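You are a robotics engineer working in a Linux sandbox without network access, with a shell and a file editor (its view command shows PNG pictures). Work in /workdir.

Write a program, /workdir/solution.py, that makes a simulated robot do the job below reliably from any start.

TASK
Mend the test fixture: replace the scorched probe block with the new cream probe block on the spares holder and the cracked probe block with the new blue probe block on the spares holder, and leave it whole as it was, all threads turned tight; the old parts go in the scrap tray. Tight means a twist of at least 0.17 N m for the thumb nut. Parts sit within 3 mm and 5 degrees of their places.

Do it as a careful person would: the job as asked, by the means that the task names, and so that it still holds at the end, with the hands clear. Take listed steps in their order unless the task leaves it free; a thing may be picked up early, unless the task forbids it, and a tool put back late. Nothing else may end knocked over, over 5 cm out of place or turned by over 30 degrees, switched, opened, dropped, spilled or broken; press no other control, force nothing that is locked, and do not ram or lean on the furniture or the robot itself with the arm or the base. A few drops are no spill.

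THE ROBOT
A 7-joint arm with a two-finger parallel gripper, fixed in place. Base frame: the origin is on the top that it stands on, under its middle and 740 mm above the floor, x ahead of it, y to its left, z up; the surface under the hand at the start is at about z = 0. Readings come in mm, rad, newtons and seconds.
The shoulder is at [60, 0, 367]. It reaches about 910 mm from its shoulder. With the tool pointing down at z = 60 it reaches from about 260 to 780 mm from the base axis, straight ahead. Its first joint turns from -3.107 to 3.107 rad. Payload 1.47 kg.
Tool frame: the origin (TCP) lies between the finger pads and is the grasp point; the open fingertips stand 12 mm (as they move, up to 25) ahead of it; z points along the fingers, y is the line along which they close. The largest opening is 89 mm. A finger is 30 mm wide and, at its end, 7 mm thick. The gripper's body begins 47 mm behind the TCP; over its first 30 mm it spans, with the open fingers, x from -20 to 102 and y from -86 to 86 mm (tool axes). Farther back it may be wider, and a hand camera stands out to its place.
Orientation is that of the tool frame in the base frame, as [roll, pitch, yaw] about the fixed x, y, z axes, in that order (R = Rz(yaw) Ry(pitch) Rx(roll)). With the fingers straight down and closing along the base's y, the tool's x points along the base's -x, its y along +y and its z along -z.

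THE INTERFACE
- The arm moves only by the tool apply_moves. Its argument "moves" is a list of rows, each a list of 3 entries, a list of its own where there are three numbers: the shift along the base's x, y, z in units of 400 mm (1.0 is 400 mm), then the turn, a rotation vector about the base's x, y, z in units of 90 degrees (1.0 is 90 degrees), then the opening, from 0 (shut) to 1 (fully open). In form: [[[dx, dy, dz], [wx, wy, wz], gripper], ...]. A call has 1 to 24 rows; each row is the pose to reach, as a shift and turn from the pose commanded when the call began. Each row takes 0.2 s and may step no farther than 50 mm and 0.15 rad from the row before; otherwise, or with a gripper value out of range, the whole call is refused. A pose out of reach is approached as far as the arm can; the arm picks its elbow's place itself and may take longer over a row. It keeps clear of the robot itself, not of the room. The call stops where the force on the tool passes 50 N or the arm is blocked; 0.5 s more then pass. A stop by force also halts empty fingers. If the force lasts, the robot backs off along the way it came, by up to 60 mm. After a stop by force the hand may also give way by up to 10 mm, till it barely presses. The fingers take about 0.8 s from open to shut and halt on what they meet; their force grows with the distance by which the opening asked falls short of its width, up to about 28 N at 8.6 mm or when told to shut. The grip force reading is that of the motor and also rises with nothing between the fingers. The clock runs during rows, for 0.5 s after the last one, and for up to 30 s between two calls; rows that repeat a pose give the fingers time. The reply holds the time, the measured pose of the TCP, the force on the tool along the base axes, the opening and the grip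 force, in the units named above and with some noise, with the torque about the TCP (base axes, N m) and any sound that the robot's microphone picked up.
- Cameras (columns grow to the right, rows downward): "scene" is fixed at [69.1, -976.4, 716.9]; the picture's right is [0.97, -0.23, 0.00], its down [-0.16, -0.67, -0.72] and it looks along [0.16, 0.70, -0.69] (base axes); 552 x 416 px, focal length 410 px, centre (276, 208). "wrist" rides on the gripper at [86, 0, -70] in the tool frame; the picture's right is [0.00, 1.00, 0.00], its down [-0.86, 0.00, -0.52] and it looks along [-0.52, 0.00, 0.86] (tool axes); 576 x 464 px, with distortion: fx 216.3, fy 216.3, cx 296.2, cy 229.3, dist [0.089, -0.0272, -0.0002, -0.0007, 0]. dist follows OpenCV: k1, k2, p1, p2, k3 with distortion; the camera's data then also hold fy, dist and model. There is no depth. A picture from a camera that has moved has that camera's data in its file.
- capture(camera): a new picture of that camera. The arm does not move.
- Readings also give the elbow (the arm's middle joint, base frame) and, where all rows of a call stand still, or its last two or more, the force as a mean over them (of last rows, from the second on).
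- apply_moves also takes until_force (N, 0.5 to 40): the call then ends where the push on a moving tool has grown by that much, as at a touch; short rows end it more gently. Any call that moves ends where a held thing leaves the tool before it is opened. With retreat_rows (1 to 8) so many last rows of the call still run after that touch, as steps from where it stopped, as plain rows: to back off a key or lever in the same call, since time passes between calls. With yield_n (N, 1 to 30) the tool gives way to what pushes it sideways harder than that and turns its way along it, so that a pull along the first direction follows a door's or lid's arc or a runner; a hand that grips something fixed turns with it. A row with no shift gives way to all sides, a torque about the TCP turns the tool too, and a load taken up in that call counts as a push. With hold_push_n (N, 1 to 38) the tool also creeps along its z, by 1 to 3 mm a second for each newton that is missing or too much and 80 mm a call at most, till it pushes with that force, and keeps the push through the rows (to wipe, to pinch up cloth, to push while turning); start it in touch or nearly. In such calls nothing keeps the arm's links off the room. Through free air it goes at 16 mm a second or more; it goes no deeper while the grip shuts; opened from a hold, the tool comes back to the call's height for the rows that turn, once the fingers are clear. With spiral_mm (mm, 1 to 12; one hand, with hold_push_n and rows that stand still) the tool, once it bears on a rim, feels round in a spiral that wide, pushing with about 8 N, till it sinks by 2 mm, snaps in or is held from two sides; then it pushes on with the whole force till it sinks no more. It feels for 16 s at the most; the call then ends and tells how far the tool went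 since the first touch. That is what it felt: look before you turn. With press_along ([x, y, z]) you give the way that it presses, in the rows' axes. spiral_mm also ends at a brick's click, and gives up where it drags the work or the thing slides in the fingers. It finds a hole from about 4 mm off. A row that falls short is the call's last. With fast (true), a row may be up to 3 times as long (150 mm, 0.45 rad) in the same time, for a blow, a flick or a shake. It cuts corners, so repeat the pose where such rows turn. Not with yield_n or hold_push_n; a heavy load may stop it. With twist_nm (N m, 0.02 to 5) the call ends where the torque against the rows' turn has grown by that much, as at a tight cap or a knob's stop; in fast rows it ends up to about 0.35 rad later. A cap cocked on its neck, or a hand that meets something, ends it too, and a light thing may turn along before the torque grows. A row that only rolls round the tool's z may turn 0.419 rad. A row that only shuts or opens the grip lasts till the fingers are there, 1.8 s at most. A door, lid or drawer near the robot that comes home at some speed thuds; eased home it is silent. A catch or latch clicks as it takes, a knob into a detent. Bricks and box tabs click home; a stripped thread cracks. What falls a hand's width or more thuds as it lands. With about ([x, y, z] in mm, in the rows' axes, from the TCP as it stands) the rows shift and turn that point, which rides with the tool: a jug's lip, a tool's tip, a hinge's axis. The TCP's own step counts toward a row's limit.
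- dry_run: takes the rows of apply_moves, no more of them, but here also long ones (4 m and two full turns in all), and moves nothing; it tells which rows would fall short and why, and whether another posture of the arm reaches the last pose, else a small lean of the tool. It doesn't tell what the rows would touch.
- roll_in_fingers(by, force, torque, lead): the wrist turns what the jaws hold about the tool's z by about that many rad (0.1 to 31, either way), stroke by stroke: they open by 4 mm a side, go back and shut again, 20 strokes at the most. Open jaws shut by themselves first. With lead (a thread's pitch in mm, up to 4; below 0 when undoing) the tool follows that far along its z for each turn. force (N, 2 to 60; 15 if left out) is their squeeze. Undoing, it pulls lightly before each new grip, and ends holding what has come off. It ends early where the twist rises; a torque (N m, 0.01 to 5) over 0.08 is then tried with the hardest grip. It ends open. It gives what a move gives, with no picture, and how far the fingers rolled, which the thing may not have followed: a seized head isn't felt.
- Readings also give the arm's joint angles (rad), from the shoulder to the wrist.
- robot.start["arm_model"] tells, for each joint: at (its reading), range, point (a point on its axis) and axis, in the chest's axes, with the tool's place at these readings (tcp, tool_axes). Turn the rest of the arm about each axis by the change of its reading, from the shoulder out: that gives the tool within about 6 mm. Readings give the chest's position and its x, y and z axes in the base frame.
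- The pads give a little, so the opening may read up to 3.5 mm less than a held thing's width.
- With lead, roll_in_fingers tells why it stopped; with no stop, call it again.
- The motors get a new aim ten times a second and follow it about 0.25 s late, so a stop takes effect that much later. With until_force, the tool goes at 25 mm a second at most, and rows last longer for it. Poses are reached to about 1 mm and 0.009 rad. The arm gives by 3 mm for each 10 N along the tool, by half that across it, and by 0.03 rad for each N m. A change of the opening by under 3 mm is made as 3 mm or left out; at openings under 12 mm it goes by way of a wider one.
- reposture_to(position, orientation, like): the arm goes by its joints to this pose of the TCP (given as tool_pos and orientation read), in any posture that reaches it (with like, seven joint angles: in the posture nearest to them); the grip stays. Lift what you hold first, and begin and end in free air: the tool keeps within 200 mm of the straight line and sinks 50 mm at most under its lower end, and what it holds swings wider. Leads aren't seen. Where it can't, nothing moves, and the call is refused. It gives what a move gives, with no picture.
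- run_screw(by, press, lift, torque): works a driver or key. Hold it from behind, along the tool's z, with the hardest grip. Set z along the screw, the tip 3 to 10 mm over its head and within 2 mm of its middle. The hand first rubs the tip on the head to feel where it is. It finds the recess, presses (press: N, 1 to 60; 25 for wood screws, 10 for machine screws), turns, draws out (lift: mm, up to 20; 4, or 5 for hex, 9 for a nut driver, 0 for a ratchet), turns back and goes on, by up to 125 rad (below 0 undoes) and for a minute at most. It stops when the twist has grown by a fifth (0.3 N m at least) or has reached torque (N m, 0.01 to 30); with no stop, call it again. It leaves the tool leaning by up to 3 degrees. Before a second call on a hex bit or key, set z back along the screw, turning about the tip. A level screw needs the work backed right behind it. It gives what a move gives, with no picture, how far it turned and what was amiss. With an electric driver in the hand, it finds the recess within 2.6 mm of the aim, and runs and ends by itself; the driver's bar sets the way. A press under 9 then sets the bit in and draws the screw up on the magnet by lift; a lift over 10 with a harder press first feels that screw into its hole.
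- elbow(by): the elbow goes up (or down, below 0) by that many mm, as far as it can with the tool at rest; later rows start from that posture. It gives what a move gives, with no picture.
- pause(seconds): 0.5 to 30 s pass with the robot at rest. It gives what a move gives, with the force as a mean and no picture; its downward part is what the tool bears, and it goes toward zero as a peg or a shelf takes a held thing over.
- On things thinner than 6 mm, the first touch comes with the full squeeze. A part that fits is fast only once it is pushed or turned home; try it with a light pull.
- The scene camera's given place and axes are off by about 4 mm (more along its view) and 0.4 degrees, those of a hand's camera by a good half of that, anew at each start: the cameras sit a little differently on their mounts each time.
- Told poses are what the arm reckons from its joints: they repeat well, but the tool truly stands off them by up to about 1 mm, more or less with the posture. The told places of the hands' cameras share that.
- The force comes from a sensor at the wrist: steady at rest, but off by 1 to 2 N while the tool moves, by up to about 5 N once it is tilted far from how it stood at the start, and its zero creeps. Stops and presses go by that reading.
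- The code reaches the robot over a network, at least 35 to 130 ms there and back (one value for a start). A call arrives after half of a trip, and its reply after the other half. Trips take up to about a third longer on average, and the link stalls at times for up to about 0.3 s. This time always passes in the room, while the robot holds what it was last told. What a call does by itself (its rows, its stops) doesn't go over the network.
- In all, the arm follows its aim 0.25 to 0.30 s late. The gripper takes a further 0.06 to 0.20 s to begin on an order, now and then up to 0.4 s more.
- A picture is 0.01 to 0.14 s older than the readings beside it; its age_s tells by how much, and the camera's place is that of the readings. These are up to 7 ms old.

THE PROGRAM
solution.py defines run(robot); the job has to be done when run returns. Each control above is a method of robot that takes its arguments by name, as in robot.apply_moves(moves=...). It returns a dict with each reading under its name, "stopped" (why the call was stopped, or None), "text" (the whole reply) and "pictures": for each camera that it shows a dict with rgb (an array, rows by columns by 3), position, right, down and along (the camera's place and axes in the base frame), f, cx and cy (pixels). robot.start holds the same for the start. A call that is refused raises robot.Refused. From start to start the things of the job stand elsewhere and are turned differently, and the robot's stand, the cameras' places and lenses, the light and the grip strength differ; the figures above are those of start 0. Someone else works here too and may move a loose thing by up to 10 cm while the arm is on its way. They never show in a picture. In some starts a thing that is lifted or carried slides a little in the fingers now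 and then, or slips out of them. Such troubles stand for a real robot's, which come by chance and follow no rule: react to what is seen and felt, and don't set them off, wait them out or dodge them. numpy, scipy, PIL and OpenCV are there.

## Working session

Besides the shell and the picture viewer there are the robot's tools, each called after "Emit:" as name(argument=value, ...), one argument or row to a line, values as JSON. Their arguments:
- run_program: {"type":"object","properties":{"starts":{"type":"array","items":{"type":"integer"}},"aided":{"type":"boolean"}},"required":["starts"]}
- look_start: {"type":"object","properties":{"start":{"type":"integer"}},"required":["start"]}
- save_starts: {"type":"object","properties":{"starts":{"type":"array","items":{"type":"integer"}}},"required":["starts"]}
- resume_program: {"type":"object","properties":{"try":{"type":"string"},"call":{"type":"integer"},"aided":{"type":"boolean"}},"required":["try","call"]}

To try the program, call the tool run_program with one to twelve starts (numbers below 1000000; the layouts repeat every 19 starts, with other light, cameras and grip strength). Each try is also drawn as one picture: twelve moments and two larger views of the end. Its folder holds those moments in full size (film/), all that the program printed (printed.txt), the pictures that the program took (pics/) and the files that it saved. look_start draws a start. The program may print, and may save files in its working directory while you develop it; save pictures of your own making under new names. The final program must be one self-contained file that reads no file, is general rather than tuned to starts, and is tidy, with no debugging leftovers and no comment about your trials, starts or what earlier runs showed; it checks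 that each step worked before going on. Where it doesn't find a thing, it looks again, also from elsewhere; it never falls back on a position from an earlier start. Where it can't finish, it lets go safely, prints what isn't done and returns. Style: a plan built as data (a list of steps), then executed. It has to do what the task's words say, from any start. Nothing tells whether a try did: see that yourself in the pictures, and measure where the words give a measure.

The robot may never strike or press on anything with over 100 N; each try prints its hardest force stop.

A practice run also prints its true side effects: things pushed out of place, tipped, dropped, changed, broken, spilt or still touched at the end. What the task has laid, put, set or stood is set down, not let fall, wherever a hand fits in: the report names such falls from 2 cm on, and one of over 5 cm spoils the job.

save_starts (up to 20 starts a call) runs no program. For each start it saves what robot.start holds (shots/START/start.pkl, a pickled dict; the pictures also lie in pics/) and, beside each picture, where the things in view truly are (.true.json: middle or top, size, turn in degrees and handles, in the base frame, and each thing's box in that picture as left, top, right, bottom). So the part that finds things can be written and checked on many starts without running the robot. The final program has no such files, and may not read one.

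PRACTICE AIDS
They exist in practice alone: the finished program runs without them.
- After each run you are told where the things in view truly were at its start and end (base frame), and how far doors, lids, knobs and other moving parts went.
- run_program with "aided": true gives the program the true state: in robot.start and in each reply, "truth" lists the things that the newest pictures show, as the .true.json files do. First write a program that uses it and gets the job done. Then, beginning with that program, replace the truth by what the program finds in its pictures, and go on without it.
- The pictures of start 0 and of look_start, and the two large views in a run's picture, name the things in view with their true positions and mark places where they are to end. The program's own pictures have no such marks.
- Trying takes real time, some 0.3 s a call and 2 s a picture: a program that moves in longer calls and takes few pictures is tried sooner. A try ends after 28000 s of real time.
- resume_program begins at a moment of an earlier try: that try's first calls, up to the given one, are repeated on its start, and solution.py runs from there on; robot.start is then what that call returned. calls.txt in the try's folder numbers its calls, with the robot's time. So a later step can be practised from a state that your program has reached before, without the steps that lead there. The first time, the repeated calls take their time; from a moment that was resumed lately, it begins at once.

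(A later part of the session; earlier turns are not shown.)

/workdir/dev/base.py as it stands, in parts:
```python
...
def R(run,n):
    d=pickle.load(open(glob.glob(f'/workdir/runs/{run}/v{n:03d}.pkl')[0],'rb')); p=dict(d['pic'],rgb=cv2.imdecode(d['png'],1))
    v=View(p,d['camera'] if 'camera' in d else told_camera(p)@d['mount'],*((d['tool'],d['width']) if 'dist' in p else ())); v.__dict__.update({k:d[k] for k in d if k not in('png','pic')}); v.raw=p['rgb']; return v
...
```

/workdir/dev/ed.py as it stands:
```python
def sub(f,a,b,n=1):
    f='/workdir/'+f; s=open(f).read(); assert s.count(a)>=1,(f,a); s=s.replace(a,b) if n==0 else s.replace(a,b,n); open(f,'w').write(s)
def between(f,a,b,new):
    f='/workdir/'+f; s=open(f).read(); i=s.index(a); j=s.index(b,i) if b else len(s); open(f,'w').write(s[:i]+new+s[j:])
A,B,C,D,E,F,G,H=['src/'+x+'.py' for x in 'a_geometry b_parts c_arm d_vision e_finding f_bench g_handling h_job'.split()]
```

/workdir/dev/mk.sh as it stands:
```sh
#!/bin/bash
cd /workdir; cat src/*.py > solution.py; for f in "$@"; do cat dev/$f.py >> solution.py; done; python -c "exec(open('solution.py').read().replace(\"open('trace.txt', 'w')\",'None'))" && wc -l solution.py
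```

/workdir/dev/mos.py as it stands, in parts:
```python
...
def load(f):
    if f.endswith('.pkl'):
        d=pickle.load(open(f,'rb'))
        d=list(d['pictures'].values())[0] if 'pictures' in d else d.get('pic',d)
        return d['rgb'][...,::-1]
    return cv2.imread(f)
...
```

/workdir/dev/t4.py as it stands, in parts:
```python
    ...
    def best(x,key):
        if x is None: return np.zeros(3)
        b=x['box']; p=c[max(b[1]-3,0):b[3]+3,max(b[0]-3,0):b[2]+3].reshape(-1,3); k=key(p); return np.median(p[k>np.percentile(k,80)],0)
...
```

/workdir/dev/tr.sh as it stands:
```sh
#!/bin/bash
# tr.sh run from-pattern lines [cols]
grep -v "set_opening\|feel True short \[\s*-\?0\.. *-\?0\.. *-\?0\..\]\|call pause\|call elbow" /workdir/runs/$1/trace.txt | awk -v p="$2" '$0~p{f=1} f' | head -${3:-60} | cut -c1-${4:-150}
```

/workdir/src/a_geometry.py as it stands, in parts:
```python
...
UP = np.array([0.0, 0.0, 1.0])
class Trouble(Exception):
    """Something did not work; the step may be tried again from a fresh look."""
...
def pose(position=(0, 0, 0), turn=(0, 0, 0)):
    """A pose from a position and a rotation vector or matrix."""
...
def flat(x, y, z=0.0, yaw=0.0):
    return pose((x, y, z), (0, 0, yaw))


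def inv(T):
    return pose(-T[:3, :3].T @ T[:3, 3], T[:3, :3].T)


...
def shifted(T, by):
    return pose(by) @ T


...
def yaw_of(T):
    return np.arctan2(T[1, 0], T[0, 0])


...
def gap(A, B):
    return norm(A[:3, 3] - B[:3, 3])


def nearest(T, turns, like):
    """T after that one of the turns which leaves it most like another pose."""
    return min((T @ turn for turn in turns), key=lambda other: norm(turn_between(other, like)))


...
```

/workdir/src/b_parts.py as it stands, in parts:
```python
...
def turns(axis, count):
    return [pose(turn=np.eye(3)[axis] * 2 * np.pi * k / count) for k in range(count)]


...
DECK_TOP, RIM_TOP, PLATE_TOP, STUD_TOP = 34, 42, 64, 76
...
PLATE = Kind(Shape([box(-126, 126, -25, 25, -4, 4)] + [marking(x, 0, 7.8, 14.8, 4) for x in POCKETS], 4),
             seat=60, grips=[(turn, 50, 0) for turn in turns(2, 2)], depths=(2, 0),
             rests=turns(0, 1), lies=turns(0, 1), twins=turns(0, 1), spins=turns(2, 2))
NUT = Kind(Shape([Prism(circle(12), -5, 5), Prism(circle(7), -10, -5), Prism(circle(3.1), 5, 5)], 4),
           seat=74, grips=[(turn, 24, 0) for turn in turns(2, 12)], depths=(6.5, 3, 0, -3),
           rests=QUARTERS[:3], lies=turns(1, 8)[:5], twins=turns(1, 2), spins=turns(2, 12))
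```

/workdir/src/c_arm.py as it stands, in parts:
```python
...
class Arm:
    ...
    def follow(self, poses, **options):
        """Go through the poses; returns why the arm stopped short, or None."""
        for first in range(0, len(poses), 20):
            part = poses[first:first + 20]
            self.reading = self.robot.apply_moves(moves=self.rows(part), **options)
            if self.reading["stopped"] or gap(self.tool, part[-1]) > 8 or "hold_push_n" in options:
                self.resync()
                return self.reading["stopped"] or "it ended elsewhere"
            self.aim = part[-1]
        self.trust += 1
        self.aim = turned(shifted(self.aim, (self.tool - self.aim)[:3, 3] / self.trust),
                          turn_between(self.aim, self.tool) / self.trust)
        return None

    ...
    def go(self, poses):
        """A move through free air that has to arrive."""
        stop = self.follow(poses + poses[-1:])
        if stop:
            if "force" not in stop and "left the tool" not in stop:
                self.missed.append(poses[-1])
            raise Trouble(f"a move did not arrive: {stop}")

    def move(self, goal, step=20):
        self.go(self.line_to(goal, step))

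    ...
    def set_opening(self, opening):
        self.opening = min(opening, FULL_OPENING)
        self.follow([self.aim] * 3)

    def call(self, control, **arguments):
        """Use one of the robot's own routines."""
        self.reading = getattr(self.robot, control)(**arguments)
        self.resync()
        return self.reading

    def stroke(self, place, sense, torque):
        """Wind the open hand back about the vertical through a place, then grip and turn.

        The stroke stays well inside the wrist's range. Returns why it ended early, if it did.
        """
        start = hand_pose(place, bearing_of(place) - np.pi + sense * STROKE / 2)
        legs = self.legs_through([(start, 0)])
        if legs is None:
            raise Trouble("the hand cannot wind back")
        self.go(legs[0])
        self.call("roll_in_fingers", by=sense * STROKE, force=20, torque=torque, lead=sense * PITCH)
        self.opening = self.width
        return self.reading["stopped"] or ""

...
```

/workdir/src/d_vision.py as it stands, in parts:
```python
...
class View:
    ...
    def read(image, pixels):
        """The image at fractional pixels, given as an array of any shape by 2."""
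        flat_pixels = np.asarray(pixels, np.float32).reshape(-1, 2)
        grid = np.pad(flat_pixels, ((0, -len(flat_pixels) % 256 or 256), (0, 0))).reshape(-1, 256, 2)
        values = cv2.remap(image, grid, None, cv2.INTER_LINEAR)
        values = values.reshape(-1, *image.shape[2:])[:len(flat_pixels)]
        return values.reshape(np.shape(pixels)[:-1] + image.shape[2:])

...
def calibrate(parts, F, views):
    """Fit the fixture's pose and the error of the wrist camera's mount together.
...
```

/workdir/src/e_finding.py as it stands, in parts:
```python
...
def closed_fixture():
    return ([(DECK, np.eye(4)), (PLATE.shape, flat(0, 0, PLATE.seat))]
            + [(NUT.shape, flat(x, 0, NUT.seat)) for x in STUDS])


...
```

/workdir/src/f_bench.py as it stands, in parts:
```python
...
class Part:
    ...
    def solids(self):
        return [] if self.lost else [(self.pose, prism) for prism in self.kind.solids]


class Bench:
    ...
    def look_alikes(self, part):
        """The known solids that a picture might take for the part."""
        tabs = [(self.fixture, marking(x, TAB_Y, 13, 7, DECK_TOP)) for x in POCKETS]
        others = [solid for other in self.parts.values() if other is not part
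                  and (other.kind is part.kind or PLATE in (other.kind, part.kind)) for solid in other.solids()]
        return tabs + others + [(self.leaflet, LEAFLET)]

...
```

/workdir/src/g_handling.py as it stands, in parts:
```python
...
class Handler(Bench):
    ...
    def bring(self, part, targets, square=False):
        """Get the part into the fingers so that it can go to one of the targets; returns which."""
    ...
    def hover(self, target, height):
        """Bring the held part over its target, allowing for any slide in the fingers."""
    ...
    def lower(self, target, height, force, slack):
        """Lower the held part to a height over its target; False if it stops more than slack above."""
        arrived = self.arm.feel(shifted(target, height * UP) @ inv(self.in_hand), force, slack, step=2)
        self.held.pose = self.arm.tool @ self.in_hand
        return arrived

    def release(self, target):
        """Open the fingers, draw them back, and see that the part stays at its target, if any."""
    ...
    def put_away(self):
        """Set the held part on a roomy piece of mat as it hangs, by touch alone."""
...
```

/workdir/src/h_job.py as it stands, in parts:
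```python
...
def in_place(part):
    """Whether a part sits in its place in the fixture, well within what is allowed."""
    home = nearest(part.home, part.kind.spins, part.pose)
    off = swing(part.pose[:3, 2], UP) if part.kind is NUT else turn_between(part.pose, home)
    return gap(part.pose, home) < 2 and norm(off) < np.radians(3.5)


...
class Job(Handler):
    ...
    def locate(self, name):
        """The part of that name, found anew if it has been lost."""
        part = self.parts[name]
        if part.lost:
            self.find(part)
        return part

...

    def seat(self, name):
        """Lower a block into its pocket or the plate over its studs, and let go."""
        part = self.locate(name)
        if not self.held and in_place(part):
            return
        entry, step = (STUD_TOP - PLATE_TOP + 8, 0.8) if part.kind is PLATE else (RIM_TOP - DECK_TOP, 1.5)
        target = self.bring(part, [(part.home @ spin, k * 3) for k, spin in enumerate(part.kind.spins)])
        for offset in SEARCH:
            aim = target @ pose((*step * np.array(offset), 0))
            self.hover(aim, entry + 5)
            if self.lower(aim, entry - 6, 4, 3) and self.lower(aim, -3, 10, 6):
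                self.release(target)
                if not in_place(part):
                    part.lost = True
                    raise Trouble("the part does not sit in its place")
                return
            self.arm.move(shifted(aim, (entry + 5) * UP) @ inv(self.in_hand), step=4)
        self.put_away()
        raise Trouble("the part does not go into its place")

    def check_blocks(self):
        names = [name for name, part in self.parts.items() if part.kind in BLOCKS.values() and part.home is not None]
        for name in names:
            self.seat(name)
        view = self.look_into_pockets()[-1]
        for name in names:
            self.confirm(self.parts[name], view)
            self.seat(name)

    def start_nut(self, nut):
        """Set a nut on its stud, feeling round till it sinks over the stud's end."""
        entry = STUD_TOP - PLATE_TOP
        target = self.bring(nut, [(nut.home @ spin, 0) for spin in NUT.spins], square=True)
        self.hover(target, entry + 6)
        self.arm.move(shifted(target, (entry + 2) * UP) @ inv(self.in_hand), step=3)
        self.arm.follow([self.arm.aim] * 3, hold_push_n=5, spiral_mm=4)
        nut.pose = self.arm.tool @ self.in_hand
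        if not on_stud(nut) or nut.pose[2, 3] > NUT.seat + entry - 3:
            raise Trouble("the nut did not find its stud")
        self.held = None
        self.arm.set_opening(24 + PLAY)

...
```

```bash
cd /workdir; cat > /tmp/e.py <<'EOF'
exec(open('/workdir/dev/ed.py').read())
sub(F,'''        others = [solid for other in self.parts.values() if other is not part
                  and (other.kind is part.kind or PLATE in (other.kind, part.kind)) for solid in other.solids()]
''','''        others = [solid for other in self.parts.values() if other is not part and other.kind is part.kind
                  for solid in other.solids()]
''')
sub(C,' or gap(self.tool, part[-1]) > 8 or "hold_push_n" in options:',' or gap(self.tool, part[-1]) > 8:')
sub(C,'''        self.go(legs[0])
        self.call("roll''','''        self.go(legs[0])
        if gap(self.tool, start) > 2:
            raise Trouble("the hand is off the stud")
        self.call("roll''')
between(H,'    def seat(self, name):','    def check_blocks','''    def insert(self, target, entry, step, depth):
        """Lower the held part over a rim so high above its target, trying round in steps till it sinks."""
        for offset in SEARCH:
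            aim = target @ pose((*step * np.array(offset), 0))
            self.hover(aim, entry + 5)
            if self.lower(aim, entry - 6, 4, 3) and (depth is None or self.lower(aim, -depth, 10, 6)):
                return
            self.arm.move(shifted(aim, (entry + 5) * UP) @ inv(self.in_hand), step=4)
        self.put_away()
        raise Trouble("the part does not go into its place")

    def seat(self, name):
        """Lower a block into its pocket or the plate over its studs, and let go."""
        part = self.locate(name)
        if not self.held and in_place(part):
            return
        entry, step = (STUD_TOP - PLATE_TOP + 8, 0.8) if part.kind is PLATE else (RIM_TOP - DECK_TOP, 1.5)
        target = self.bring(part, [(part.home @ spin, k * 3) for k, spin in enumerate(part.kind.spins)])
        self.insert(target, entry, step, 3)
        self.release(target)
        if not in_place(part):
            part.lost = True
            raise Trouble("the part does not sit in its place")

''')
between(H,'    def start_nut(self, nut):','        self.held = None\n        self.arm.set_opening(24','''    def start_nut(self, nut):
        """Set a nut over the end of its stud, and leave the fingers open round it."""
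        target = self.bring(nut, [(nut.home @ spin, 0) for spin in NUT.spins], square=True)
        self.insert(target, STUD_TOP - PLATE_TOP, 1.2, None)
''')
EOF
python /tmp/e.py; dev/tr.sh 018_start0 "Done: unscrew the first" 22 200; echo; dev/tr.sh 018_start18 "Done: check that all" 25 200;  dev/tr.sh 018_start18 "Done: put the scorched" 25 200
```

```text
[296 p19] Done: unscrew the first thumb nut
[296 p21] route stops 0 w 24 grasp [ 1.3 -2.2 19.6] to [ -35.2 -124.9   10. ] yaw 60.0 tilt 0.0 
[304 p21] call reposture_to  z 114.7 w 22.7 j [-1.281, 0.031, -0.058, 2.772, -0.002, 0.332, 0.229] None {} 
[306 p22] refit_held d [-0. -0. -0.] [ 0. -0.  0.] share 0.85 kept 0.85 at [ -35.6 -124.8   29.5] yaw 60.2 tilt 0.2 
[311 p22] feel True short [ 0.5 -1.   1.6] F [-0.2, 0.1, 0.9] M [0.01, -0.03, 0.0] stopped in row 13: the force on the tool changed b 
[314 p23] confirm [ -37.1 -124.9   10. ] yaw 60.4 tilt 0.0 d [-0.   1.9 -0. ] share 0.27
[314 p23] Trouble (lay the first thumb nut aside): the part is not where it was expected
[329 p25] result red n2 s10 [ -31.6 -124.4   10. ] yaw 98.4 tilt 0.0 share 0.87 lead 0.40 
[329 p25] Done: lay the first thumb nut aside
[329 p25] route stops 0 w 24 grasp [ 0.  -0.  18.8] to [112.  -0.  74.] yaw 90.0 tilt 0.0 
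[336 p26] confirm [112.    0.5  74. ] yaw 84.2 tilt 0.0 d [ 0.5 -0.  -0. ] share 0.93
[355 p26] call roll_in_fingers -4.0 z 93.3 w 36.1 j [-1.51, 0.541, 0.342, 2.094, -0.342, 0.557, -1.759] None {'fingers rolled': -3.997} 
[374 p26] call roll_in_fingers -4.0 z 94.0 w 36.1 j [-1.447, 0.529, 0.278, 2.098, -0.271, 0.55, -1.815] None {'fingers rolled': -3.997} 
[394 p26] call roll_in_fingers -4.0 z 94.9 w 35.6 j [-1.391, 0.518, 0.222, 2.101, -0.222, 0.543, -1.847] None {'fingers rolled': -3.997} 
[413 p26] call roll_in_fingers -4.0 z 96.0 w 35.3 j [-1.356, 0.513, 0.19, 2.103, -0.18, 0.541, -1.873] None {'fingers rolled': -3.997} 
[432 p26] call roll_in_fingers -4.0 z 96.3 w 34.4 j [-1.328, 0.506, 0.162, 2.108, -0.155, 0.534, -1.894] None {'fingers rolled': -3.997} 
[452 p26] call roll_in_fingers -4.0 z 97.6 w 34.4 j [-1.29, 0.503, 0.122, 2.105, -0.113, 0.541, -1.927] None {'fingers rolled': -3.997} 
[471 p26] call roll_in_fingers -4.0 z 98.4 w 34.4 j [-1.251, 0.497, 0.089, 2.108, -0.098, 0.539, -1.929] None {'fingers rolled': -3.997} 
[490 p26] call roll_in_fingers -4.0 z 99.4 w 34.4 j [-1.232, 0.494, 0.068, 2.108, -0.072, 0.539, -1.95] None {'fingers rolled': -3.997} 
[510 p26] call roll_in_fingers -4.0 z 100.7 w 34.4 j [-1.216, 0.492, 0.054, 2.108, -0.061, 0.543, -1.957] None {'fingers rolled': -3.997} 
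[527 p26] call roll_in_fingers -4.0 z 106.5 w 22.4 j [-1.204, 0.478, 0.042, 2.107, -0.052, 0.557, -1.963] it has come off its thread and is still held {'fingers rolled': -3.997} 
[529 p27] refit_held d [-1.5  0.   4.2] [ 0. -0.  0.] share 0.94 kept 0.07 at [113.2  -1.4 109.4] yaw -161.6 tilt 0.6 

[902 p79] Done: check that all blocks sit in their pockets
[902 p79] route stops 0 w 50 grasp [ 0.  -0.  21.1] to [ 0. -0. 60.] yaw -0.0 tilt 0.0 
[906 p80] confirm [  -3.5 -220.6    4. ] yaw 0.3 tilt 0.0 d [-0.5 -0.1 -0. ] share 0.02
[906 p80] Trouble (put the guide plate back): the part is not where it was expected
[921 p82] result pale n2 s2 [ -37.8 -292.1    4. ] yaw -1.7 tilt 0.0 share 0.88 lead 0.88 
[921 p82] route stops 0 w 50 grasp [ 0.  -0.  21.1] to [ 0. -0. 60.] yaw -0.0 tilt 0.0 
[927 p83] confirm [ -37.4 -292.6    4. ] yaw -1.6 tilt 0.0 d [-0.5 -0.4 -0. ] share 0.86
[935 p84] refit_held d [-0.3 -0.   0.1] [0.  0.2 0.2] share 0.85 kept 0.85 at [ -37.7 -292.8   29.6] yaw -1.9 tilt 0.1 
[935 p84] route stops 0 w 50 grasp [ 0.5  0.  21.2] to [ 0. -0. 60.] yaw -0.0 tilt 0.0 
[940 p85] refit_held d [-0.1 -0.  -0. ] [-0.   0.1  0. ] share 0.85 kept 0.85 at [-0.1  0.  85.3] yaw -0.2 tilt 0.0 
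[946 p85] feel True short [ 0.4 -0.3  3.2] F [-0.3, 1.4, 3.2] M [-0.09, 0.09, -0.03]  
[950 p86] confirm [ 0.4  0.6 60. ] yaw -0.3 tilt 0.0 d [ 0.6 -0.4  0. ] share 0.90
[950 p86] Done: put the guide plate back
[950 p86] route stops 0 w 24 grasp [ 0.  -0.  18.8] to [-111.8   -0.1   74. ] yaw 90.3 tilt 0.0 
[956 p87] confirm [-108.9 -130.2   10. ] yaw 89.0 tilt 0.0 d [-0.5 -0.2 -0. ] share 0.95
[964 p88] refit_held d [0.1 0.  0.1] [ 0. -0.  0.] share 0.90 kept 0.90 at [-109.  -130.    36.3] yaw 89.0 tilt 0.1 
[964 p88] route stops 0 w 24 grasp [-0.2  0.3 18.3] to [-111.8   -0.1   74. ] yaw 90.3 tilt 0.0 
[968 p89] refit_held d [ 0. -0.  0.] [ 0. -0.  0.] share 0.94 kept 0.94 at [-112.2   -0.1   91.3] yaw 90.3 tilt 0.1 
[977 p89] follow {'hold_push_n': 5, 'spiral_mm': 4} stopped in row 3: it sank and bears again, or is held from two sides; the commanded pose is now the measured one at [-112.2   -0.5   98.1] yaw 30.7 
[992 p89] call roll_in_fingers 4.0 z 97.9 w 35.5 j [-0.637, 0.428, -0.34, 2.271, 0.307, 0.482, 1.777] None {'fingers rolled': 3.997} 
[1009 p89] call roll_in_fingers 4.0 z 97.0 w 35.5 j [-0.421, 0.478, -0.546, 2.257, 0.504, 0.518, 1.639] None {'fingers rolled': 3.997} 
[1026 p89] call roll_in_fingers 4.0 z 96.7 w 35.1 j [-0.325, 0.515, -0.641, 2.244, 0.606, 0.55, 1.566] None {'fingers rolled': 3.997} 
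[1042 p89] call roll_in_fingers 4.0 z 95.9 w 34.7 j [-0.302, 0.525, -0.66, 2.244, 0.623, 0.553, 1.56] None {'fingers rolled': 3.997} 
[1060 p89] call roll_in_fingers 4.0 z 95.7 w 34.3 j [-0.295, 0.529, -0.668, 2.239, 0.63, 0.562, 1.552] None {'fingers rolled': 3.997} 
[1077 p89] call roll_in_fingers 4.0 z 95.0 w 34.3 j [-0.286, 0.538, -0.679, 2.238, 0.644, 0.564, 1.538] None {'fingers rolled': 3.997} 
[628 p45] Done: put the scorched block in the scrap tray
[628 p45] route stops 0 None 
[628 p47] route stops 1 w 44 grasp [22.7 -0.  -0. ] to [-411.6  273.    11. ] yaw 81.7 tilt 90.0 
[635 p48] confirm [-231.3   45.3   11. ] yaw 81.9 tilt 90.0 d [-0.3 -0.2  0. ] share 0.75
[642 p49] refit_held d [-1.8 -0.2  1. ] [-0.   2.1  0. ] share 0.95 kept 0.68 at [-231.6   47.    35.8] yaw 127.7 tilt 92.1 
[642 p49] route stops 0 None 
[642 p49] route stops 1 w 44 grasp [24.3 -0.1 -2.3] to [-411.6  273.    11. ] yaw 81.7 tilt 90.0 
[649 p50] refit_held d [ 0.1 -0.  -0.1] [-0. -0.  0.] share 0.81 kept 0.81 at [-410.9  272.5   31.1] yaw -35.8 tilt 90.0 
[654 p50] feel True short [-0.  -0.5  3.4] F [0.3, 0.0, 0.5] M [0.04, 0.05, -0.01] stopped in row 12: the force on the tool changed b 
[657 p51] confirm [-410.6  272.6   11. ] yaw 81.7 tilt 90.0 d [-0.4 -1.1  0. ] share 0.78
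[657 p51] route stops 0 w 44 grasp [15.3 -0.  26.6] to [-20.   0.  45.] yaw -0.0 tilt 0.0 
[663 p52] confirm [-410.  273.   11.] yaw 81.4 tilt 90.0 d [ 0.4 -0.5  0. ] share 0.90
[671 p53] refit_held d [ 0.2 -0.1  0.1] [-0.  0.  0.] share 0.83 kept 0.83 at [-409.9  272.8   37. ] yaw 171.2 tilt 90.0 
[671 p53] route stops 0 None 
[671 p53] route stops 1 w 44 grasp [14.7 -0.1 27. ] to [-411.6  273.    11. ] yaw 180.0 tilt 0.0 
[681 p54] refit_held d [ 0. -0. -0.] [ 0.  0. -0.] share 0.75 kept 0.75 at [-411.7  273.    30.7] yaw -179.8 tilt 0.0 
[685 p54] feel True short [0.9 0.2 4.4] F [0.1, 0.0, 1.1] M [0.07, 0.03, -0.04] stopped in row 12: the force on the tool changed b 
[688 p55] confirm [-411.9  273.6   11. ] yaw 178.8 tilt 0.0 d [ 0.6  0.2 -0. ] share 0.77
[688 p55] route stops 0 w 44 grasp [ 0.  -0.  22.7] to [-20.   0.  45.] yaw -0.0 tilt 0.0 
[692 p56] confirm [-412.9  273.4   11. ] yaw 179.3 tilt 0.0 d [-0.1  1.   0. ] share 0.76
[700 p57] refit_held d [-0.1 -0.  -0.1] [-0. -0. -0.] share 0.69 kept 0.69 at [-413.5  273.5   36.7] yaw 179.3 tilt 0.1 
[700 p57] route stops 0 w 44 grasp [-0.5 -0.1 22.7] to [-20.   0.  45.] yaw -0.0 tilt 0.0 
[709 p58] refit_held d [ 0.7  0.1 -0.7] [ 0.  -2.1 -0. ] share 0.91 kept 0.73 at [-18.9  -0.3  58.3] yaw 0.2 tilt 2.2 
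[714 p58] feel True short [ 0.1 -0.8  4.1] F [-0.2, 0.2, 1.0] M [0.05, 0.02, -0.01] stopped in row 4: the force on the tool changed by 
[718 p59] confirm [-19.6  -0.1  45. ] yaw -0.7 tilt 0.0 d [-0.1 -0.4  0. ] share 0.82
```

```bash
cd /workdir; dev/mk.sh trace
```

```text
1759 solution.py
```

Emit:
run_program(
  starts=[21,23,25,28,31,34],
  aided=true,
)

```text
start 21: the program ran to its end; ended at 813 s after 350 calls; force stops 0; side effects: tf block2 is still touched; picture: runs/022_start21/film.png
truly, at the start (base frame, mm): cream probe block middle [389.0, 49.0, 51.0], turned -45.0 degrees; cream probe block middle [269.0, 155.0, 19.0], turned 1.0 degrees; blue probe block middle [190.0, 34.0, 23.0], turned -34.0 degrees; blue probe block middle [474.0, -35.0, 51.0], turned -45.0 degrees; guide plate middle [431.0, 7.0, 60.0], turned -45.0 degrees; thumb nut middle [352.0, 86.0, 72.0], turned -45.0 degrees; thumb nut middle [511.0, -72.0, 72.0], turned -45.0 degrees; scorched probe block middle [417.0, 21.0, 51.0], turned -45.0 degrees; cracked probe block middle [445.0, -7.0, 51.0], turned -45.0 degrees; scrap top [622.0, -184.0, 4.0], turned -45.0 degrees; torch middle [537.0, -424.0, 22.0], turned -58.0 degrees; scrap tray middle [622.0, -184.0, 18.0], turned -45.0 degrees; spares holder middle [221.0, 100.0, 6.0], turned -74.0 degrees
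truly, at the end (base frame, mm): cream probe block middle [389.0, 49.0, 51.0], turned -45.0 degrees; cream probe block middle [417.0, 21.0, 51.0], turned -45.0 degrees; blue probe block middle [362.0, 281.0, 73.0], turned 129.0 degrees; blue probe block middle [474.0, -35.0, 51.0], turned -45.0 degrees; guide plate middle [301.0, -165.0, 4.0], turned -45.0 degrees; thumb nut middle [331.0, -60.0, 8.0], turned -61.0 degrees; thumb nut middle [420.0, -149.0, 8.0], turned -36.0 degrees; scorched probe block middle [641.0, -200.0, 21.0], turned -43.0 degrees; cracked probe block middle [605.0, -166.0, 21.0], turned -45.0 degrees; scrap top [622.0, -184.0, 4.0], turned -45.0 degrees; spares holder middle [221.0, 100.0, 6.0], turned -74.0 degrees; leaflet middle [715.0, 139.0, 133.0], turned -43.0 degrees
Trouble (fit the new blue block): it found no way there; nothing moved
Trouble (fit the new blue block): it found no way there; nothing moved
Trouble (fit the new blue block): it found no way there; nothing moved
Trouble (fit the new blue block): a move did not arrive: it ended elsewhere
Trouble (fit the new blue block): it found no way there; nothing moved
Trouble (fit the new blue block): it found no way there; nothing moved
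Trouble (fit the new blue block): it found no way there; nothing moved
Trouble (fit the new blue block): it found no way there; nothing moved
Trouble (fit the new blue block): it found no way there; nothing moved
Trouble (fit the new blue block): it found no way there; nothing moved
Trouble (fit the new blue block): it found no way there; nothing moved
Trouble (fit the new blue block): it found no way there; nothing moved
Could not withdraw: it found no way there; nothing moved
Not done: fit the new blue block; check that all blocks sit in their pockets; put the guide plate back; screw the first thumb nut tight; screw the second thumb nut tight; check that the scorched block lies in the tray; check that the cracked block lies in the tray; take the hand away
clock 812.8 pictures 85

start 23: the program ran to its end; ended at 1177 s after 398 calls; force stops 0; side effects: none; picture: runs/022_start23/film.png
truly, at the start (base frame, mm): cream probe block middle [190.0, 440.0, 51.0], turned 90.0 degrees; cream probe block middle [76.0, 286.0, 17.0], turned 172.0 degrees; blue probe block middle [316.0, 218.0, 21.0], turned 72.0 degrees; blue probe block middle [190.0, 560.0, 51.0], turned 90.0 degrees; guide plate middle [190.0, 500.0, 60.0], turned 90.0 degrees; thumb nut middle [190.0, 388.0, 72.0], turned 90.0 degrees; thumb nut middle [190.0, 612.0, 72.0], turned 90.0 degrees; scorched probe block middle [190.0, 480.0, 51.0], turned 90.0 degrees; cracked probe block middle [190.0, 520.0, 51.0], turned 90.0 degrees; scrap top [190.0, 770.0, 4.0], turned 90.0 degrees; leaflet middle [-86.0, 567.0, 133.0], turned 72.0 degrees; spares holder middle [253.0, 257.0, 6.0], turned 91.0 degrees; scrap tray middle [190.0, 770.0, 18.0], turned 90.0 degrees
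truly, at the end (base frame, mm): cream probe block middle [190.0, 440.0, 51.0], turned 90.0 degrees; cream probe block middle [190.0, 480.0, 51.0], turned 90.0 degrees; blue probe block middle [190.0, 520.0, 51.0], turned 90.0 degrees; blue probe block middle [190.0, 560.0, 51.0], turned 90.0 degrees; guide plate middle [190.0, 501.0, 60.0], turned 90.0 degrees; thumb nut middle [190.0, 388.0, 72.0], turned 67.0 degrees; thumb nut middle [190.0, 612.0, 72.0], turned 80.0 degrees; scorched probe block middle [191.0, 747.0, 21.0], turned 90.0 degrees; cracked probe block middle [191.0, 796.0, 21.0], turned 91.0 degrees; scrap top [190.0, 770.0, 4.0], turned 90.0 degrees; spares holder middle [253.0, 257.0, 6.0], turned 91.0 degrees; scrap tray middle [190.0, 770.0, 18.0], turned 90.0 degrees; leaflet middle [-86.0, 567.0, 133.0], turned 72.0 degrees
The fixture is mended.
clock 1176.7 pictures 82

start 25: the program ran to its end; ended at 1232 s after 435 calls; force stops 0; side effects: none; picture: runs/022_start25/film.png
truly, at the start (base frame, mm): cream probe block middle [389.0, -304.0, 51.0], turned -45.0 degrees; cream probe block middle [488.0, -259.0, 17.0], turned -65.0 degrees; blue probe block middle [102.0, -212.0, 17.0], turned 55.0 degrees; blue probe block middle [474.0, -389.0, 51.0], turned -45.0 degrees; guide plate middle [431.0, -346.0, 60.0], turned -45.0 degrees; thumb nut middle [352.0, -267.0, 72.0], turned -45.0 degrees; thumb nut middle [511.0, -426.0, 72.0], turned -45.0 degrees; scorched probe block middle [417.0, -332.0, 51.0], turned -45.0 degrees; cracked probe block middle [446.0, -361.0, 51.0], turned -45.0 degrees; scrap top [622.0, -537.0, 4.0], turned -45.0 degrees; leaflet middle [553.0, -77.0, 133.0], turned -41.0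 degrees; spares holder middle [244.0, -159.0, 6.0], turned -45.0 degrees
truly, at the end (base frame, mm): cream probe block middle [389.0, -304.0, 51.0], turned -45.0 degrees; cream probe block middle [417.0, -332.0, 51.0], turned -45.0 degrees; blue probe block middle [445.0, -361.0, 51.0], turned -45.0 degrees; blue probe block middle [474.0, -389.0, 51.0], turned -45.0 degrees; guide plate middle [432.0, -347.0, 60.0], turned -45.0 degrees; thumb nut middle [352.0, -267.0, 72.0], turned -19.0 degrees; thumb nut middle [511.0, -426.0, 72.0], turned -45.0 degrees; scorched probe block middle [606.0, -522.0, 21.0], turned -45.0 degrees; cracked probe block middle [641.0, -555.0, 21.0], turned -45.0 degrees; scrap top [622.0, -537.0, 4.0], turned -45.0 degrees; spares holder middle [244.0, -159.0, 6.0], turned -45.0 degrees; scrap tray middle [622.0, -537.0, 18.0], turned -45.0 degrees; leaflet middle [553.0, -77.0, 133.0], turned -41.0 degrees
Trouble (lay the second thumb nut aside): the part is not where it was expected
Trouble (put the scorched block in the scrap tray): the part left the fingers
The fixture is mended.
clock 1231.5 pictures 90

start 28: the program ran to its end; ended at 1204 s after 410 calls; force stops 0; side effects: none; picture: runs/022_start28/film.png
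truly, at the start (base frame, mm): cream probe block middle [495.0, -56.0, 51.0], turned -45.0 degrees; cream probe block middle [215.0, 55.0, 17.0], turned 3.0 degrees; blue probe block middle [252.0, -80.0, 17.0], turned 65.0 degrees; blue probe block middle [580.0, -141.0, 51.0], turned -45.0 degrees; guide plate middle [537.0, -99.0, 60.0], turned -45.0 degrees; thumb nut middle [458.0, -20.0, 72.0], turned -45.0 degrees; thumb nut middle [617.0, -178.0, 72.0], turned -45.0 degrees; scorched probe block middle [523.0, -85.0, 51.0], turned -45.0 degrees; cracked probe block middle [552.0, -113.0, 51.0], turned -45.0 degrees; scrap top [728.0, -290.0, 4.0], turned -45.0 degrees; spares holder middle [350.0, 88.0, 6.0], turned -45.0 degrees; leaflet middle [740.0, -18.0, 133.0], turned -40.0 degrees
truly, at the end (base frame, mm): cream probe block middle [495.0, -56.0, 51.0], turned -45.0 degrees; cream probe block middle [524.0, -85.0, 51.0], turned -45.0 degrees; blue probe block middle [552.0, -113.0, 51.0], turned -45.0 degrees; blue probe block middle [580.0, -141.0, 51.0], turned -45.0 degrees; guide plate middle [539.0, -99.0, 60.0], turned -45.0 degrees; thumb nut middle [458.0, -20.0, 72.0], turned -52.0 degrees; thumb nut middle [617.0, -178.0, 72.0], turned -107.0 degrees; scorched probe block middle [711.0, -272.0, 21.0], turned -43.0 degrees; cracked probe block middle [746.0, -307.0, 21.0], turned -45.0 degrees; scrap top [728.0, -290.0, 4.0], turned -45.0 degrees; leaflet middle [740.0, -18.0, 133.0], turned -40.0 degrees; scrap tray middle [728.0, -290.0, 18.0], turned -45.0 degrees; spares holder middle [350.0, 88.0, 6.0], turned -45.0 degrees
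The fixture is mended.
clock 1204.1 pictures 82

start 31: the program ran to its end; ended at 1302 s after 477 calls; force stops 0; side effects: none; picture: runs/022_start31/film.png
truly, at the start (base frame, mm): cream probe block middle [310.0, -340.0, 51.0], turned -90.0 degrees; cream probe block middle [205.0, -176.0, 17.0], turned 172.0 degrees; blue probe block middle [420.0, -221.0, 17.0], turned -17.0 degrees; blue probe block middle [310.0, -460.0, 51.0], turned -90.0 degrees; guide plate middle [310.0, -400.0, 60.0], turned -90.0 degrees; thumb nut middle [310.0, -288.0, 72.0], turned -90.0 degrees; thumb nut middle [310.0, -512.0, 72.0], turned -90.0 degrees; scorched probe block middle [310.0, -380.0, 51.0], turned -90.0 degrees; cracked probe block middle [310.0, -420.0, 51.0], turned -90.0 degrees; scrap top [310.0, -670.0, 4.0], turned -90.0 degrees; spares holder middle [310.0, -135.0, 6.0], turned -90.0 degrees
truly, at the end (base frame, mm): cream probe block middle [310.0, -340.0, 51.0], turned -90.0 degrees; cream probe block middle [310.0, -380.0, 51.0], turned -90.0 degrees; blue probe block middle [310.0, -420.0, 51.0], turned -90.0 degrees; blue probe block middle [310.0, -460.0, 51.0], turned -90.0 degrees; guide plate middle [310.0, -401.0, 60.0], turned -90.0 degrees; thumb nut middle [310.0, -288.0, 72.0], turned -162.0 degrees; thumb nut middle [310.0, -512.0, 72.0], turned -113.0 degrees; scorched probe block middle [311.0, -649.0, 21.0], turned -90.0 degrees; cracked probe block middle [310.0, -696.0, 21.0], turned -90.0 degrees; scrap top [310.0, -670.0, 4.0], turned -90.0 degrees; scrap tray middle [310.0, -670.0, 18.0], turned -90.0 degrees; spares holder middle [310.0, -135.0, 6.0], turned -90.0 degrees
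Trouble (measure the fixture): the fixture's edges do not fit
Trouble (measure the fixture): the fixture's edges do not fit
Trouble (put the scorched block in the scrap tray): the part left the fingers
The fixture is mended.
clock 1302.0 pictures 98

start 34: the program ran to its end; ended at 1199 s after 409 calls; force stops 0; side effects: none; picture: runs/022_start34/film.png
truly, at the start (base frame, mm): cream probe block middle [260.0, -390.0, 51.0], turned -90.0 degrees; cream probe block middle [88.0, -258.0, 21.0], turned 123.0 degrees; blue probe block middle [316.0, -189.0, 17.0], turned 24.0 degrees; blue probe block middle [260.0, -510.0, 51.0], turned -90.0 degrees; guide plate middle [260.0, -450.0, 60.0], turned -90.0 degrees; thumb nut middle [260.0, -338.0, 72.0], turned -90.0 degrees; thumb nut middle [260.0, -562.0, 72.0], turned -90.0 degrees; scorched probe block middle [260.0, -430.0, 51.0], turned -90.0 degrees; cracked probe block middle [260.0, -470.0, 51.0], turned -90.0 degrees; scrap top [260.0, -720.0, 4.0], turned -90.0 degrees; leaflet middle [507.0, -475.0, 133.0], turned -86.0 degrees; spares holder middle [153.0, -198.0, 6.0], turned -113.0 degrees; scrap tray middle [260.0, -720.0, 18.0], turned -90.0 degrees
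truly, at the end (base frame, mm): cream probe block middle [260.0, -390.0, 51.0], turned -90.0 degrees; cream probe block middle [260.0, -430.0, 51.0], turned -90.0 degrees; blue probe block middle [260.0, -470.0, 51.0], turned -90.0 degrees; blue probe block middle [260.0, -510.0, 51.0], turned -90.0 degrees; guide plate middle [261.0, -451.0, 60.0], turned -90.0 degrees; thumb nut middle [260.0, -338.0, 72.0], turned -110.0 degrees; thumb nut middle [260.0, -562.0, 72.0], turned -108.0 degrees; scorched probe block middle [262.0, -681.0, 21.0], turned -91.0 degrees; cracked probe block middle [261.0, -745.0, 21.0], turned -90.0 degrees; scrap top [260.0, -720.0, 4.0], turned -90.0 degrees; scrap tray middle [260.0, -720.0, 18.0], turned -90.0 degrees; leaflet middle [507.0, -475.0, 133.0], turned -86.0 degrees; spares holder middle [153.0, -198.0, 6.0], turned -113.0 degrees
The fixture is mended.
clock 1198.5 pictures 83
```

```bash
cd /workdir; dev/tr.sh 022_start21 "Done: put the cracked" 60 210 | grep -v "stops 1 None"; echo; dev/tr.sh 022_start31 "Done: look over" 12 200; grep -h calibrate runs/018*/trace.txt runs/022*/trace.txt | awk '{print $(NF-1), $NF}' | tr '\n' ' '
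```

```text
[658 p57] Done: put the cracked block in the scrap tray
[658 p57] route stops 0 None 
[658 p59] route stops 1 w 44 grasp [26.6  0.  15.4] to [-226.8  145.4   11. ] yaw 180.0 tilt 0.0 
[669 p60] confirm [-188.8 -150.6   17. ] yaw 10.8 tilt 18.5 d [ 0.2 -0.3 -0. ] share 0.91
[677 p61] refit_held d [0.1 0.  0.1] [-0.  0.  0.] share 0.95 kept 0.95 at [-189.  -150.3   42.5] yaw 10.8 tilt 18.5 
[677 p61] route stops 0 None 
[677 p61] route stops 1 w 44 grasp [27.   0.  15.8] to [-226.8  145.4   11. ] yaw 180.0 tilt 0.0 
[688 p61] Trouble (fit the new blue block): it found no way there; nothing moved
[695 p61] route stops 0 None 
[695 p63] route stops 1 w 44 grasp [27.   0.  15.8] to [-226.8  145.4   11. ] yaw 180.0 tilt 0.0 
[697 p63] Trouble (fit the new blue block): it found no way there; nothing moved
[703 p63] route stops 0 None 
[703 p65] route stops 1 w 44 grasp [27.   0.  15.8] to [-226.8  166.6   11. ] yaw 180.0 tilt 0.0 
[705 p65] Trouble (fit the new blue block): it found no way there; nothing moved
[712 p65] route stops 0 None 
[712 p67] route stops 1 w 44 grasp [27.   0.  15.8] to [-237.5  219.6   11. ] yaw -90.0 tilt 0.0 
[719 p67] follow {} it ended elsewhere at [-242.2  187.3   90.4] yaw 66.1 tilt 132.8 w 43.9 
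[719 p67] Trouble (fit the new blue block): a move did not arrive: it ended elsewhere
[724 p67] route stops 0 None 
[724 p69] route stops 1 w 44 grasp [27.   0.  15.8] to [-248.   166.6   11. ] yaw 180.0 tilt 0.0 
[730 p69] Trouble (fit the new blue block): it found no way there; nothing moved
[737 p69] route stops 0 None 
[737 p71] route stops 1 w 44 grasp [27.   0.  15.8] to [-248.   145.4   11. ] yaw 180.0 tilt 0.0 
[739 p71] Trouble (fit the new blue block): it found no way there; nothing moved
[745 p71] route stops 0 None 
[745 p73] route stops 1 w 44 grasp [27.   0.  15.8] to [-226.8  166.6   11. ] yaw 180.0 tilt 0.0 
[748 p73] Trouble (fit the new blue block): it found no way there; nothing moved
[754 p73] route stops 0 None 
[754 p75] route stops 1 w 44 grasp [27.   0.  15.8] to [-237.4  156.    11. ] yaw 180.0 tilt 0.0 
[756 p75] Trouble (fit the new blue block): it found no way there; nothing moved
[763 p75] route stops 0 None 
[763 p77] route stops 1 w 44 grasp [27.   0.  15.8] to [-237.6  240.8   11. ] yaw 180.0 tilt 0.0 
[765 p77] Trouble (fit the new blue block): it found no way there; nothing moved
[772 p77] route stops 0 None 
[772 p79] route stops 1 w 44 grasp [27.   0.  15.8] to [-226.9  187.8   11. ] yaw 180.0 tilt 0.0 
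[774 p79] Trouble (fit the new blue block): it found no way there; nothing moved
[780 p79] route stops 0 None 
[780 p81] route stops 1 w 44 grasp [27.   0.  15.8] to [-226.8  166.6   11. ] yaw 84.9 tilt 90.0 
[788 p81] Trouble (fit the new blue block): it found no way there; nothing moved
[795 p81] route stops 0 None 
[795 p83] route stops 1 w 44 grasp [27.   0.  15.8] to [-258.6  155.9   11. ] yaw 180.0 tilt 0.0 
[803 p83] Trouble (fit the new blue block): it found no way there; nothing moved
[813 p85] Could not withdraw: it found no way there; nothing moved
[813 p85] Not done: fit the new blue block; check that all blocks sit in their pockets; put the guide plate back; screw the first thumb nut tight; screw the second thumb nut tight; check that the scorched block

[2 p2] Done: look over the bench
[12 p3] call reposture_to  z 155.1 w 88.9 j [-0.937, 0.216, -0.033, 2.327, 0.016, 0.602, 0.588] None {} 
[35 p7] calibrate [ 312.6 -403. ] 89.91 [-1.4  1.  -3.3] share 0.52 
[35 p7] calibrate [ 312.6 -403. ] -90.08 [-1.4  1.  -3.3] share 0.56 
[35 p7] Trouble (measure the fixture): the fixture's edges do not fit
[44 p7] call reposture_to  z 294.6 w 88.9 j [-0.894, 0.08, -0.052, 2.04, 0.007, 1.019, 2.194] None {} 
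[61 p10] call reposture_to  z 155.7 w 88.9 j [-1.051, 0.37, 0.002, 2.094, -0.003, 0.677, -2.613] None {} 
[74 p11] call reposture_to  z 155.2 w 88.9 j [-0.906, 0.346, -0.045, 2.136, 0.026, 0.663, 2.173] None {} 
[76 p12] calibrate [ 312.6 -403.2] 89.90 [-1.2  1.3 -3.4] share 0.53 
[76 p12] calibrate [ 312.6 -403.1] -90.10 [-1.2  1.3 -3.4] share 0.56 
[76 p12] Trouble (measure the fixture): the fixture's edges do not fit
[100 p15] call reposture_to  z 155.1 w 88.9 j [-1.045, 0.368, 0.002, 2.103, -0.003, 0.668, -2.613] None {} 
share 0.71 share 0.76 share 0.87 share 0.81 share 0.83 share 0.88 share 0.87 share 0.82 share 0.90 share 0.82 share 0.82 share 0.77 share 0.82 share 0.89 share 0.52 share 0.56 share 0.53 share 0.56 share 0.49 share 0.87 share 0.83 share 0.90 
```

```bash
cd /workdir; dev/tr.sh 022_start25 "Done: tell the" 32 200; echo;  dev/tr.sh 022_start31 "Done: tell the" 32 200
```

```text
[559 p39] Done: tell the damaged blocks from the sound ones
[559 p40] find_tray [271.1   1.5  -0. ] yaw -179.4 tilt 0.0 
[569 p42] find_tray [271.2  -0.9  -0. ] yaw -179.8 tilt 0.0 
[569 p42] route stops 0 w 44 grasp [-6.7  0.  24.8] to [246.2  -1.   15. ] yaw 0.2 tilt 0.0 (1.7s)
[578 p43] confirm [-19.6  -0.2  45. ] yaw 2.3 tilt 0.0 d [ 0.1 -0.4  0. ] share 0.65
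[585 p43] Trouble (put the scorched block in the scrap tray): the part left the fingers
[596 p43] call reposture_to  z 136.5 w 88.7 j [-0.74, 0.279, -0.012, 2.311, 0.01, 0.553, -0.017] None {} 
[604 p45] result scorched n2 s18 [-20.8   0.1  45.2] yaw 0.7 tilt 6.0 share 0.69 lead 0.03 (4.9s)
[604 p46] find_tray [270.9   1.4  -0. ] yaw -179.5 tilt 0.0 
[620 p48] find_tray [271.6  -0.9  -0. ] yaw -180.0 tilt 0.0 
[620 p48] route stops 0 w 44 grasp [-6.7  0.  24.8] to [246.6  -1.   15. ] yaw 0.0 tilt 0.0 
[628 p49] confirm [-20.8  -0.4  45.2] yaw 0.6 tilt 6.0 d [-0.3 -0.3 -0. ] share 0.78
[635 p50] refit_held d [0.6 0.  0.2] [0.  3.5 0. ] share 0.73 kept 0.48 at [-19.8  -0.8  71.2] yaw 0.7 tilt 2.8 
[635 p50] route stops 0 w 44 grasp [-6.1  0.  24.9] to [246.6  -1.   15. ] yaw 0.0 tilt 0.0 
[640 p51] refit_held d [-0. -0.  0.] [ 0. -0.  0.] share 0.80 kept 0.80 at [246.4  -1.2  64.9] yaw -0.1 tilt 0.2 
[641 p51] refit_tray [271.    0.6  -0. ] yaw 180.0 tilt 0.0 share 0.52 n1 
[644 p52] refit_held d [-0. -0.  0.] [ 0. -0.  0.] share 0.81 kept 0.81 at [246.5  -1.1  55.5] yaw -0.1 tilt 0.2 
[650 p52] feel True short [ 0.9 -0.8  5.4] F [0.8, 0.0, 0.4] M [0.0, 0.13, -0.01] stopped in row 4: the force on the tool changed by 
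[654 p53] confirm [247.4  -0.8  15. ] yaw 0.1 tilt 0.0 d [ 0.6 -0.4  0. ] share 0.76
[654 p53] Done: put the scorched block in the scrap tray
[654 p53] route stops 0 w 44 grasp [ 0.  -0.  22.7] to [-20.   0.  45.] yaw 0.0 tilt 0.0 
[658 p54] confirm [-21.7 101.9  11. ] yaw -19.6 tilt 0.0 d [-0.5 -0.4  0. ] share 0.75
[666 p55] refit_held d [ 0.1 -0.  -0. ] [-0.  0. -0.] share 0.73 kept 0.73 at [-22.1 101.9  37. ] yaw -19.7 tilt 0.1 
[666 p55] route stops 0 w 44 grasp [ 0.2 -0.  22.8] to [-20.   0.  45.] yaw 0.0 tilt 0.0 
[668 p56] refit_held d [ 0.2 -0.   0. ] [-0. -0. -0.] share 0.78 kept 0.78 at [-19.6   0.3  57.8] yaw 0.0 tilt 0.2 
[673 p56] feel True short [ 0.5 -0.1  2.7] F [-0.5, 1.2, 3.9] M [0.01, 0.2, 0.01]  
[677 p57] confirm [-18.9   0.3  45. ] yaw -0.4 tilt 0.0 d [ 1.  -0.6  0. ] share 0.71
[677 p57] Done: fit the new cream block
[677 p58] find_tray [270.9   1.4  -0. ] yaw -179.4 tilt 0.0 
[688 p60] find_tray [269.6   0.5  -0. ] yaw -179.8 tilt 0.0 
[688 p60] confirm [247.4  -1.6  15. ] yaw 0.1 tilt 0.0 d [-0.5 -0.6  0. ] share 0.91
[688 p60] route stops 0 w 44 grasp [-15.3   0.   26.6] to [294.6   0.6  15. ] yaw 0.2 tilt 0.0 (6.7s)

[627 p47] Done: tell the damaged blocks from the sound ones
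[627 p48] find_tray [268.8  -0.7   0. ] yaw -179.9 tilt 0.0 
[635 p50] find_tray [270.8  -0.7   0. ] yaw 179.8 tilt 0.0 
[635 p50] route stops 0 w 44 grasp [ 0.  -0.  22.7] to [245.8  -0.6  15. ] yaw -0.2 tilt 0.0 
[642 p51] confirm [-20.3   0.5  45. ] yaw 0.9 tilt 0.0 d [0.5 0.3 0. ] share 0.72
[649 p51] Trouble (put the scorched block in the scrap tray): the part left the fingers
[665 p53] result scorched n2 s18 [-20.7   0.1  44.8] yaw -179.0 tilt 4.2 share 0.74 lead 0.01 (4.6s)
[665 p54] find_tray [268.8  -0.7   0. ] yaw -179.9 tilt 0.0 
[678 p56] find_tray [270.6  -0.2   0. ] yaw 179.8 tilt 0.0 
[678 p56] route stops 0 w 44 grasp [-0.   0.  25.7] to [245.6  -0.1  15. ] yaw 179.8 tilt 0.0 
[686 p57] confirm [-20.3  -0.1  44.8] yaw -179.0 tilt 4.2 d [-0.2 -0.4 -0. ] share 0.81
[694 p58] refit_held d [-0.  0. -0.] [ 0.  0. -0.] share 0.68 kept 0.68 at [-20.7  -0.1  70.4] yaw -179.0 tilt 4.2 
[694 p58] route stops 0 w 44 grasp [-0.3 -0.  26.1] to [245.6  -0.1  15. ] yaw 179.8 tilt 0.0 
[698 p59] refit_held d [-1.8  0.1  4.8] [-0.   0.7 -0. ] share 0.67 kept 0.28 at [243.5  -0.   59.9] yaw 179.6 tilt 0.9 
[699 p59] refit_tray [270.8  -1.8   0. ] yaw 179.9 tilt 0.0 share 0.53 n1 
[702 p60] refit_held d [ 0.  0. -0.] [ 0.  0. -0.] share 0.72 kept 0.72 at [245.7  -0.3  55.5] yaw 179.6 tilt 0.0 
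[709 p60] feel True short [ 0.6 -0.8  2.7] F [-0.7, 0.4, 2.5] M [0.03, -0.04, 0.02]  
[712 p61] confirm [248.4   0.4  15. ] yaw 179.9 tilt 0.0 d [ 0.6 -2.8 -0. ] share 0.71
[712 p61] Done: put the scorched block in the scrap tray
[712 p61] route stops 0 w 44 grasp [-0.   0.  22.7] to [-20.   0.  45.] yaw 0.0 tilt 0.0 
[718 p62] confirm [-224.7 -104.9   11. ] yaw -97.8 tilt 0.0 d [-0.3  0.1  0. ] share 0.74
[726 p63] refit_held d [-0. -0.  0.] [-0.   0.1  0. ] share 0.84 kept 0.84 at [-224.9 -104.8   36.9] yaw -97.8 tilt 0.1 
[726 p63] route stops 0 w 44 grasp [-0.   0.1 22.8] to [-20.   0.  45.] yaw 0.0 tilt 0.0 
[731 p64] refit_held d [ 1.4  0.  -1.3] [-0.  -2.1  0. ] share 0.86 kept 0.69 at [-21.5  -0.2  59. ] yaw 0.0 tilt 2.2 
[737 p64] feel True short [0.  0.6 4.6] F [-0.6, 1.8, 0.6] M [0.04, -0.05, 0.03] stopped in row 4: the force on the tool changed by 
[740 p65] confirm [-19.9   0.3  45. ] yaw 0.2 tilt 0.0 d [ 0.3 -0.1  0. ] share 0.88
[740 p65] Done: fit the new cream block
[740 p66] find_tray [268.8  -0.7   0. ] yaw -179.9 tilt 0.0 
[754 p67] call reposture_to  z 179.9 w 88.9 j [-1.166, 1.087, -0.031, 0.791, 0.028, 1.262, 1.429] None {} 
[756 p68] find_tray [270.7  -1.8   0. ] yaw -179.9 tilt 0.0 
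[756 p68] confirm [248.5   0.8  15. ] yaw -179.7 tilt 0.0 d [ 0.3 -0.1  0. ] share 0.79
[756 p68] route stops 0 w 44 grasp [-6.7  0.  24.8] to [295.7  -1.7  15. ] yaw 0.1 tilt 0.0 
```

```bash
cd /workdir; cat > dev/t21.py <<'EOF'
exec(open('/workdir/dev/base.py').read())
import os
def truth_F(run):
    for f in sorted(glob.glob(f'/workdir/runs/{run}/v00*.pkl')):
        for t in pickle.load(open(f,'rb'))['truth'] or []:
            if t['name']=='guide plate': return flat(*t['centre'][:2],0,np.radians(t['yaw']))
if __name__=='__main__':
  rng=np.random.default_rng(0)
  for run in sys.argv[1:]:
    vs=[R(run,n) for n in range(4,8)]; F0=vs[0].fixture; Ft=truth_F(run)
    print(run,'rough err',(inv(Ft)@F0)[:2,3],np.degrees(yaw_of(inv(Ft)@F0)).round(1),end=' | ')
    t=time.time(); out=[]
    for d in ((0,0),(4,0),(-4,0),(0,4),(0,-4)):
        F,m,s=calibrate(closed_fixture(),nearest(F0,turns(2,2),Ft)@pose((*d,0)),vs); out.append(s)
        if s==max(out): best=F,m
    print(np.round(out,2),(inv(Ft)@best[0])[:2,3],best[1][:3,3],round((time.time()-t)/5,2))
EOF
python dev/t21.py $(ls runs | grep "^0\(18\|22\)") 015_start3
```

```text
018_start0 rough err [ 0.78 -1.83] 180.0 | [0.76 0.76 0.76 0.76 0.76] [ 0.27 -0.15] [0.96 0.   3.38] 0.19
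018_start1 rough err [0.92 0.08] -0.0 | [0.87 0.87 0.87 0.87 0.87] [ 0.15 -0.09] [-1.62 -0.49 -0.9 ] 0.2
018_start18 rough err [ 1.76 -1.53] 179.8 | [0.88 0.88 0.88 0.88 0.61] [ 0.29 -0.02] [ 1.15 -0.82  5.19] 0.19
022_start21 rough err [ 3.61 -1.26] 0.0 | [0.87 0.62 0.87 0.87 0.5 ] [0.96 0.58] [ 1.9  -1.24  1.  ] 0.16
022_start23 rough err [-0.52  2.55] -0.0 | [0.9  0.9  0.9  0.27 0.9 ] [ 0.11 -0.04] [0.98 1.95 2.21] 0.19
022_start25 rough err [ 2.93 -0.84] 0.0 | [0.82 0.39 0.83 0.53 0.82] [ 0.36 -1.22] [ 1.7  -4.    5.42] 0.2
022_start28 rough err [0.35 2.21] 179.9 | [0.89 0.89 0.89 0.48 0.89] [0.34 0.34] [ 1.03 -1.42 -2.17] 0.18
022_start31 rough err [2.89 1.92] 180.0 | [0.56 0.56 0.46 0.49 0.89] [ 0.18 -0.5 ] [ 1.48 -1.64 -5.06] 0.19
022_start34 rough err [ 2.89 -1.1 ] -179.9 | [0.9  0.62 0.9  0.9  0.5 ] [-0.15  0.24] [2.4  1.14 1.71] 0.2
015_start3 rough err [-1.64 -1.06] 0.0 | [0.88 0.88 0.88 0.88 0.88] [-0.56 -0.62] [ 0.93  0.41 -0.37] 0.18
```

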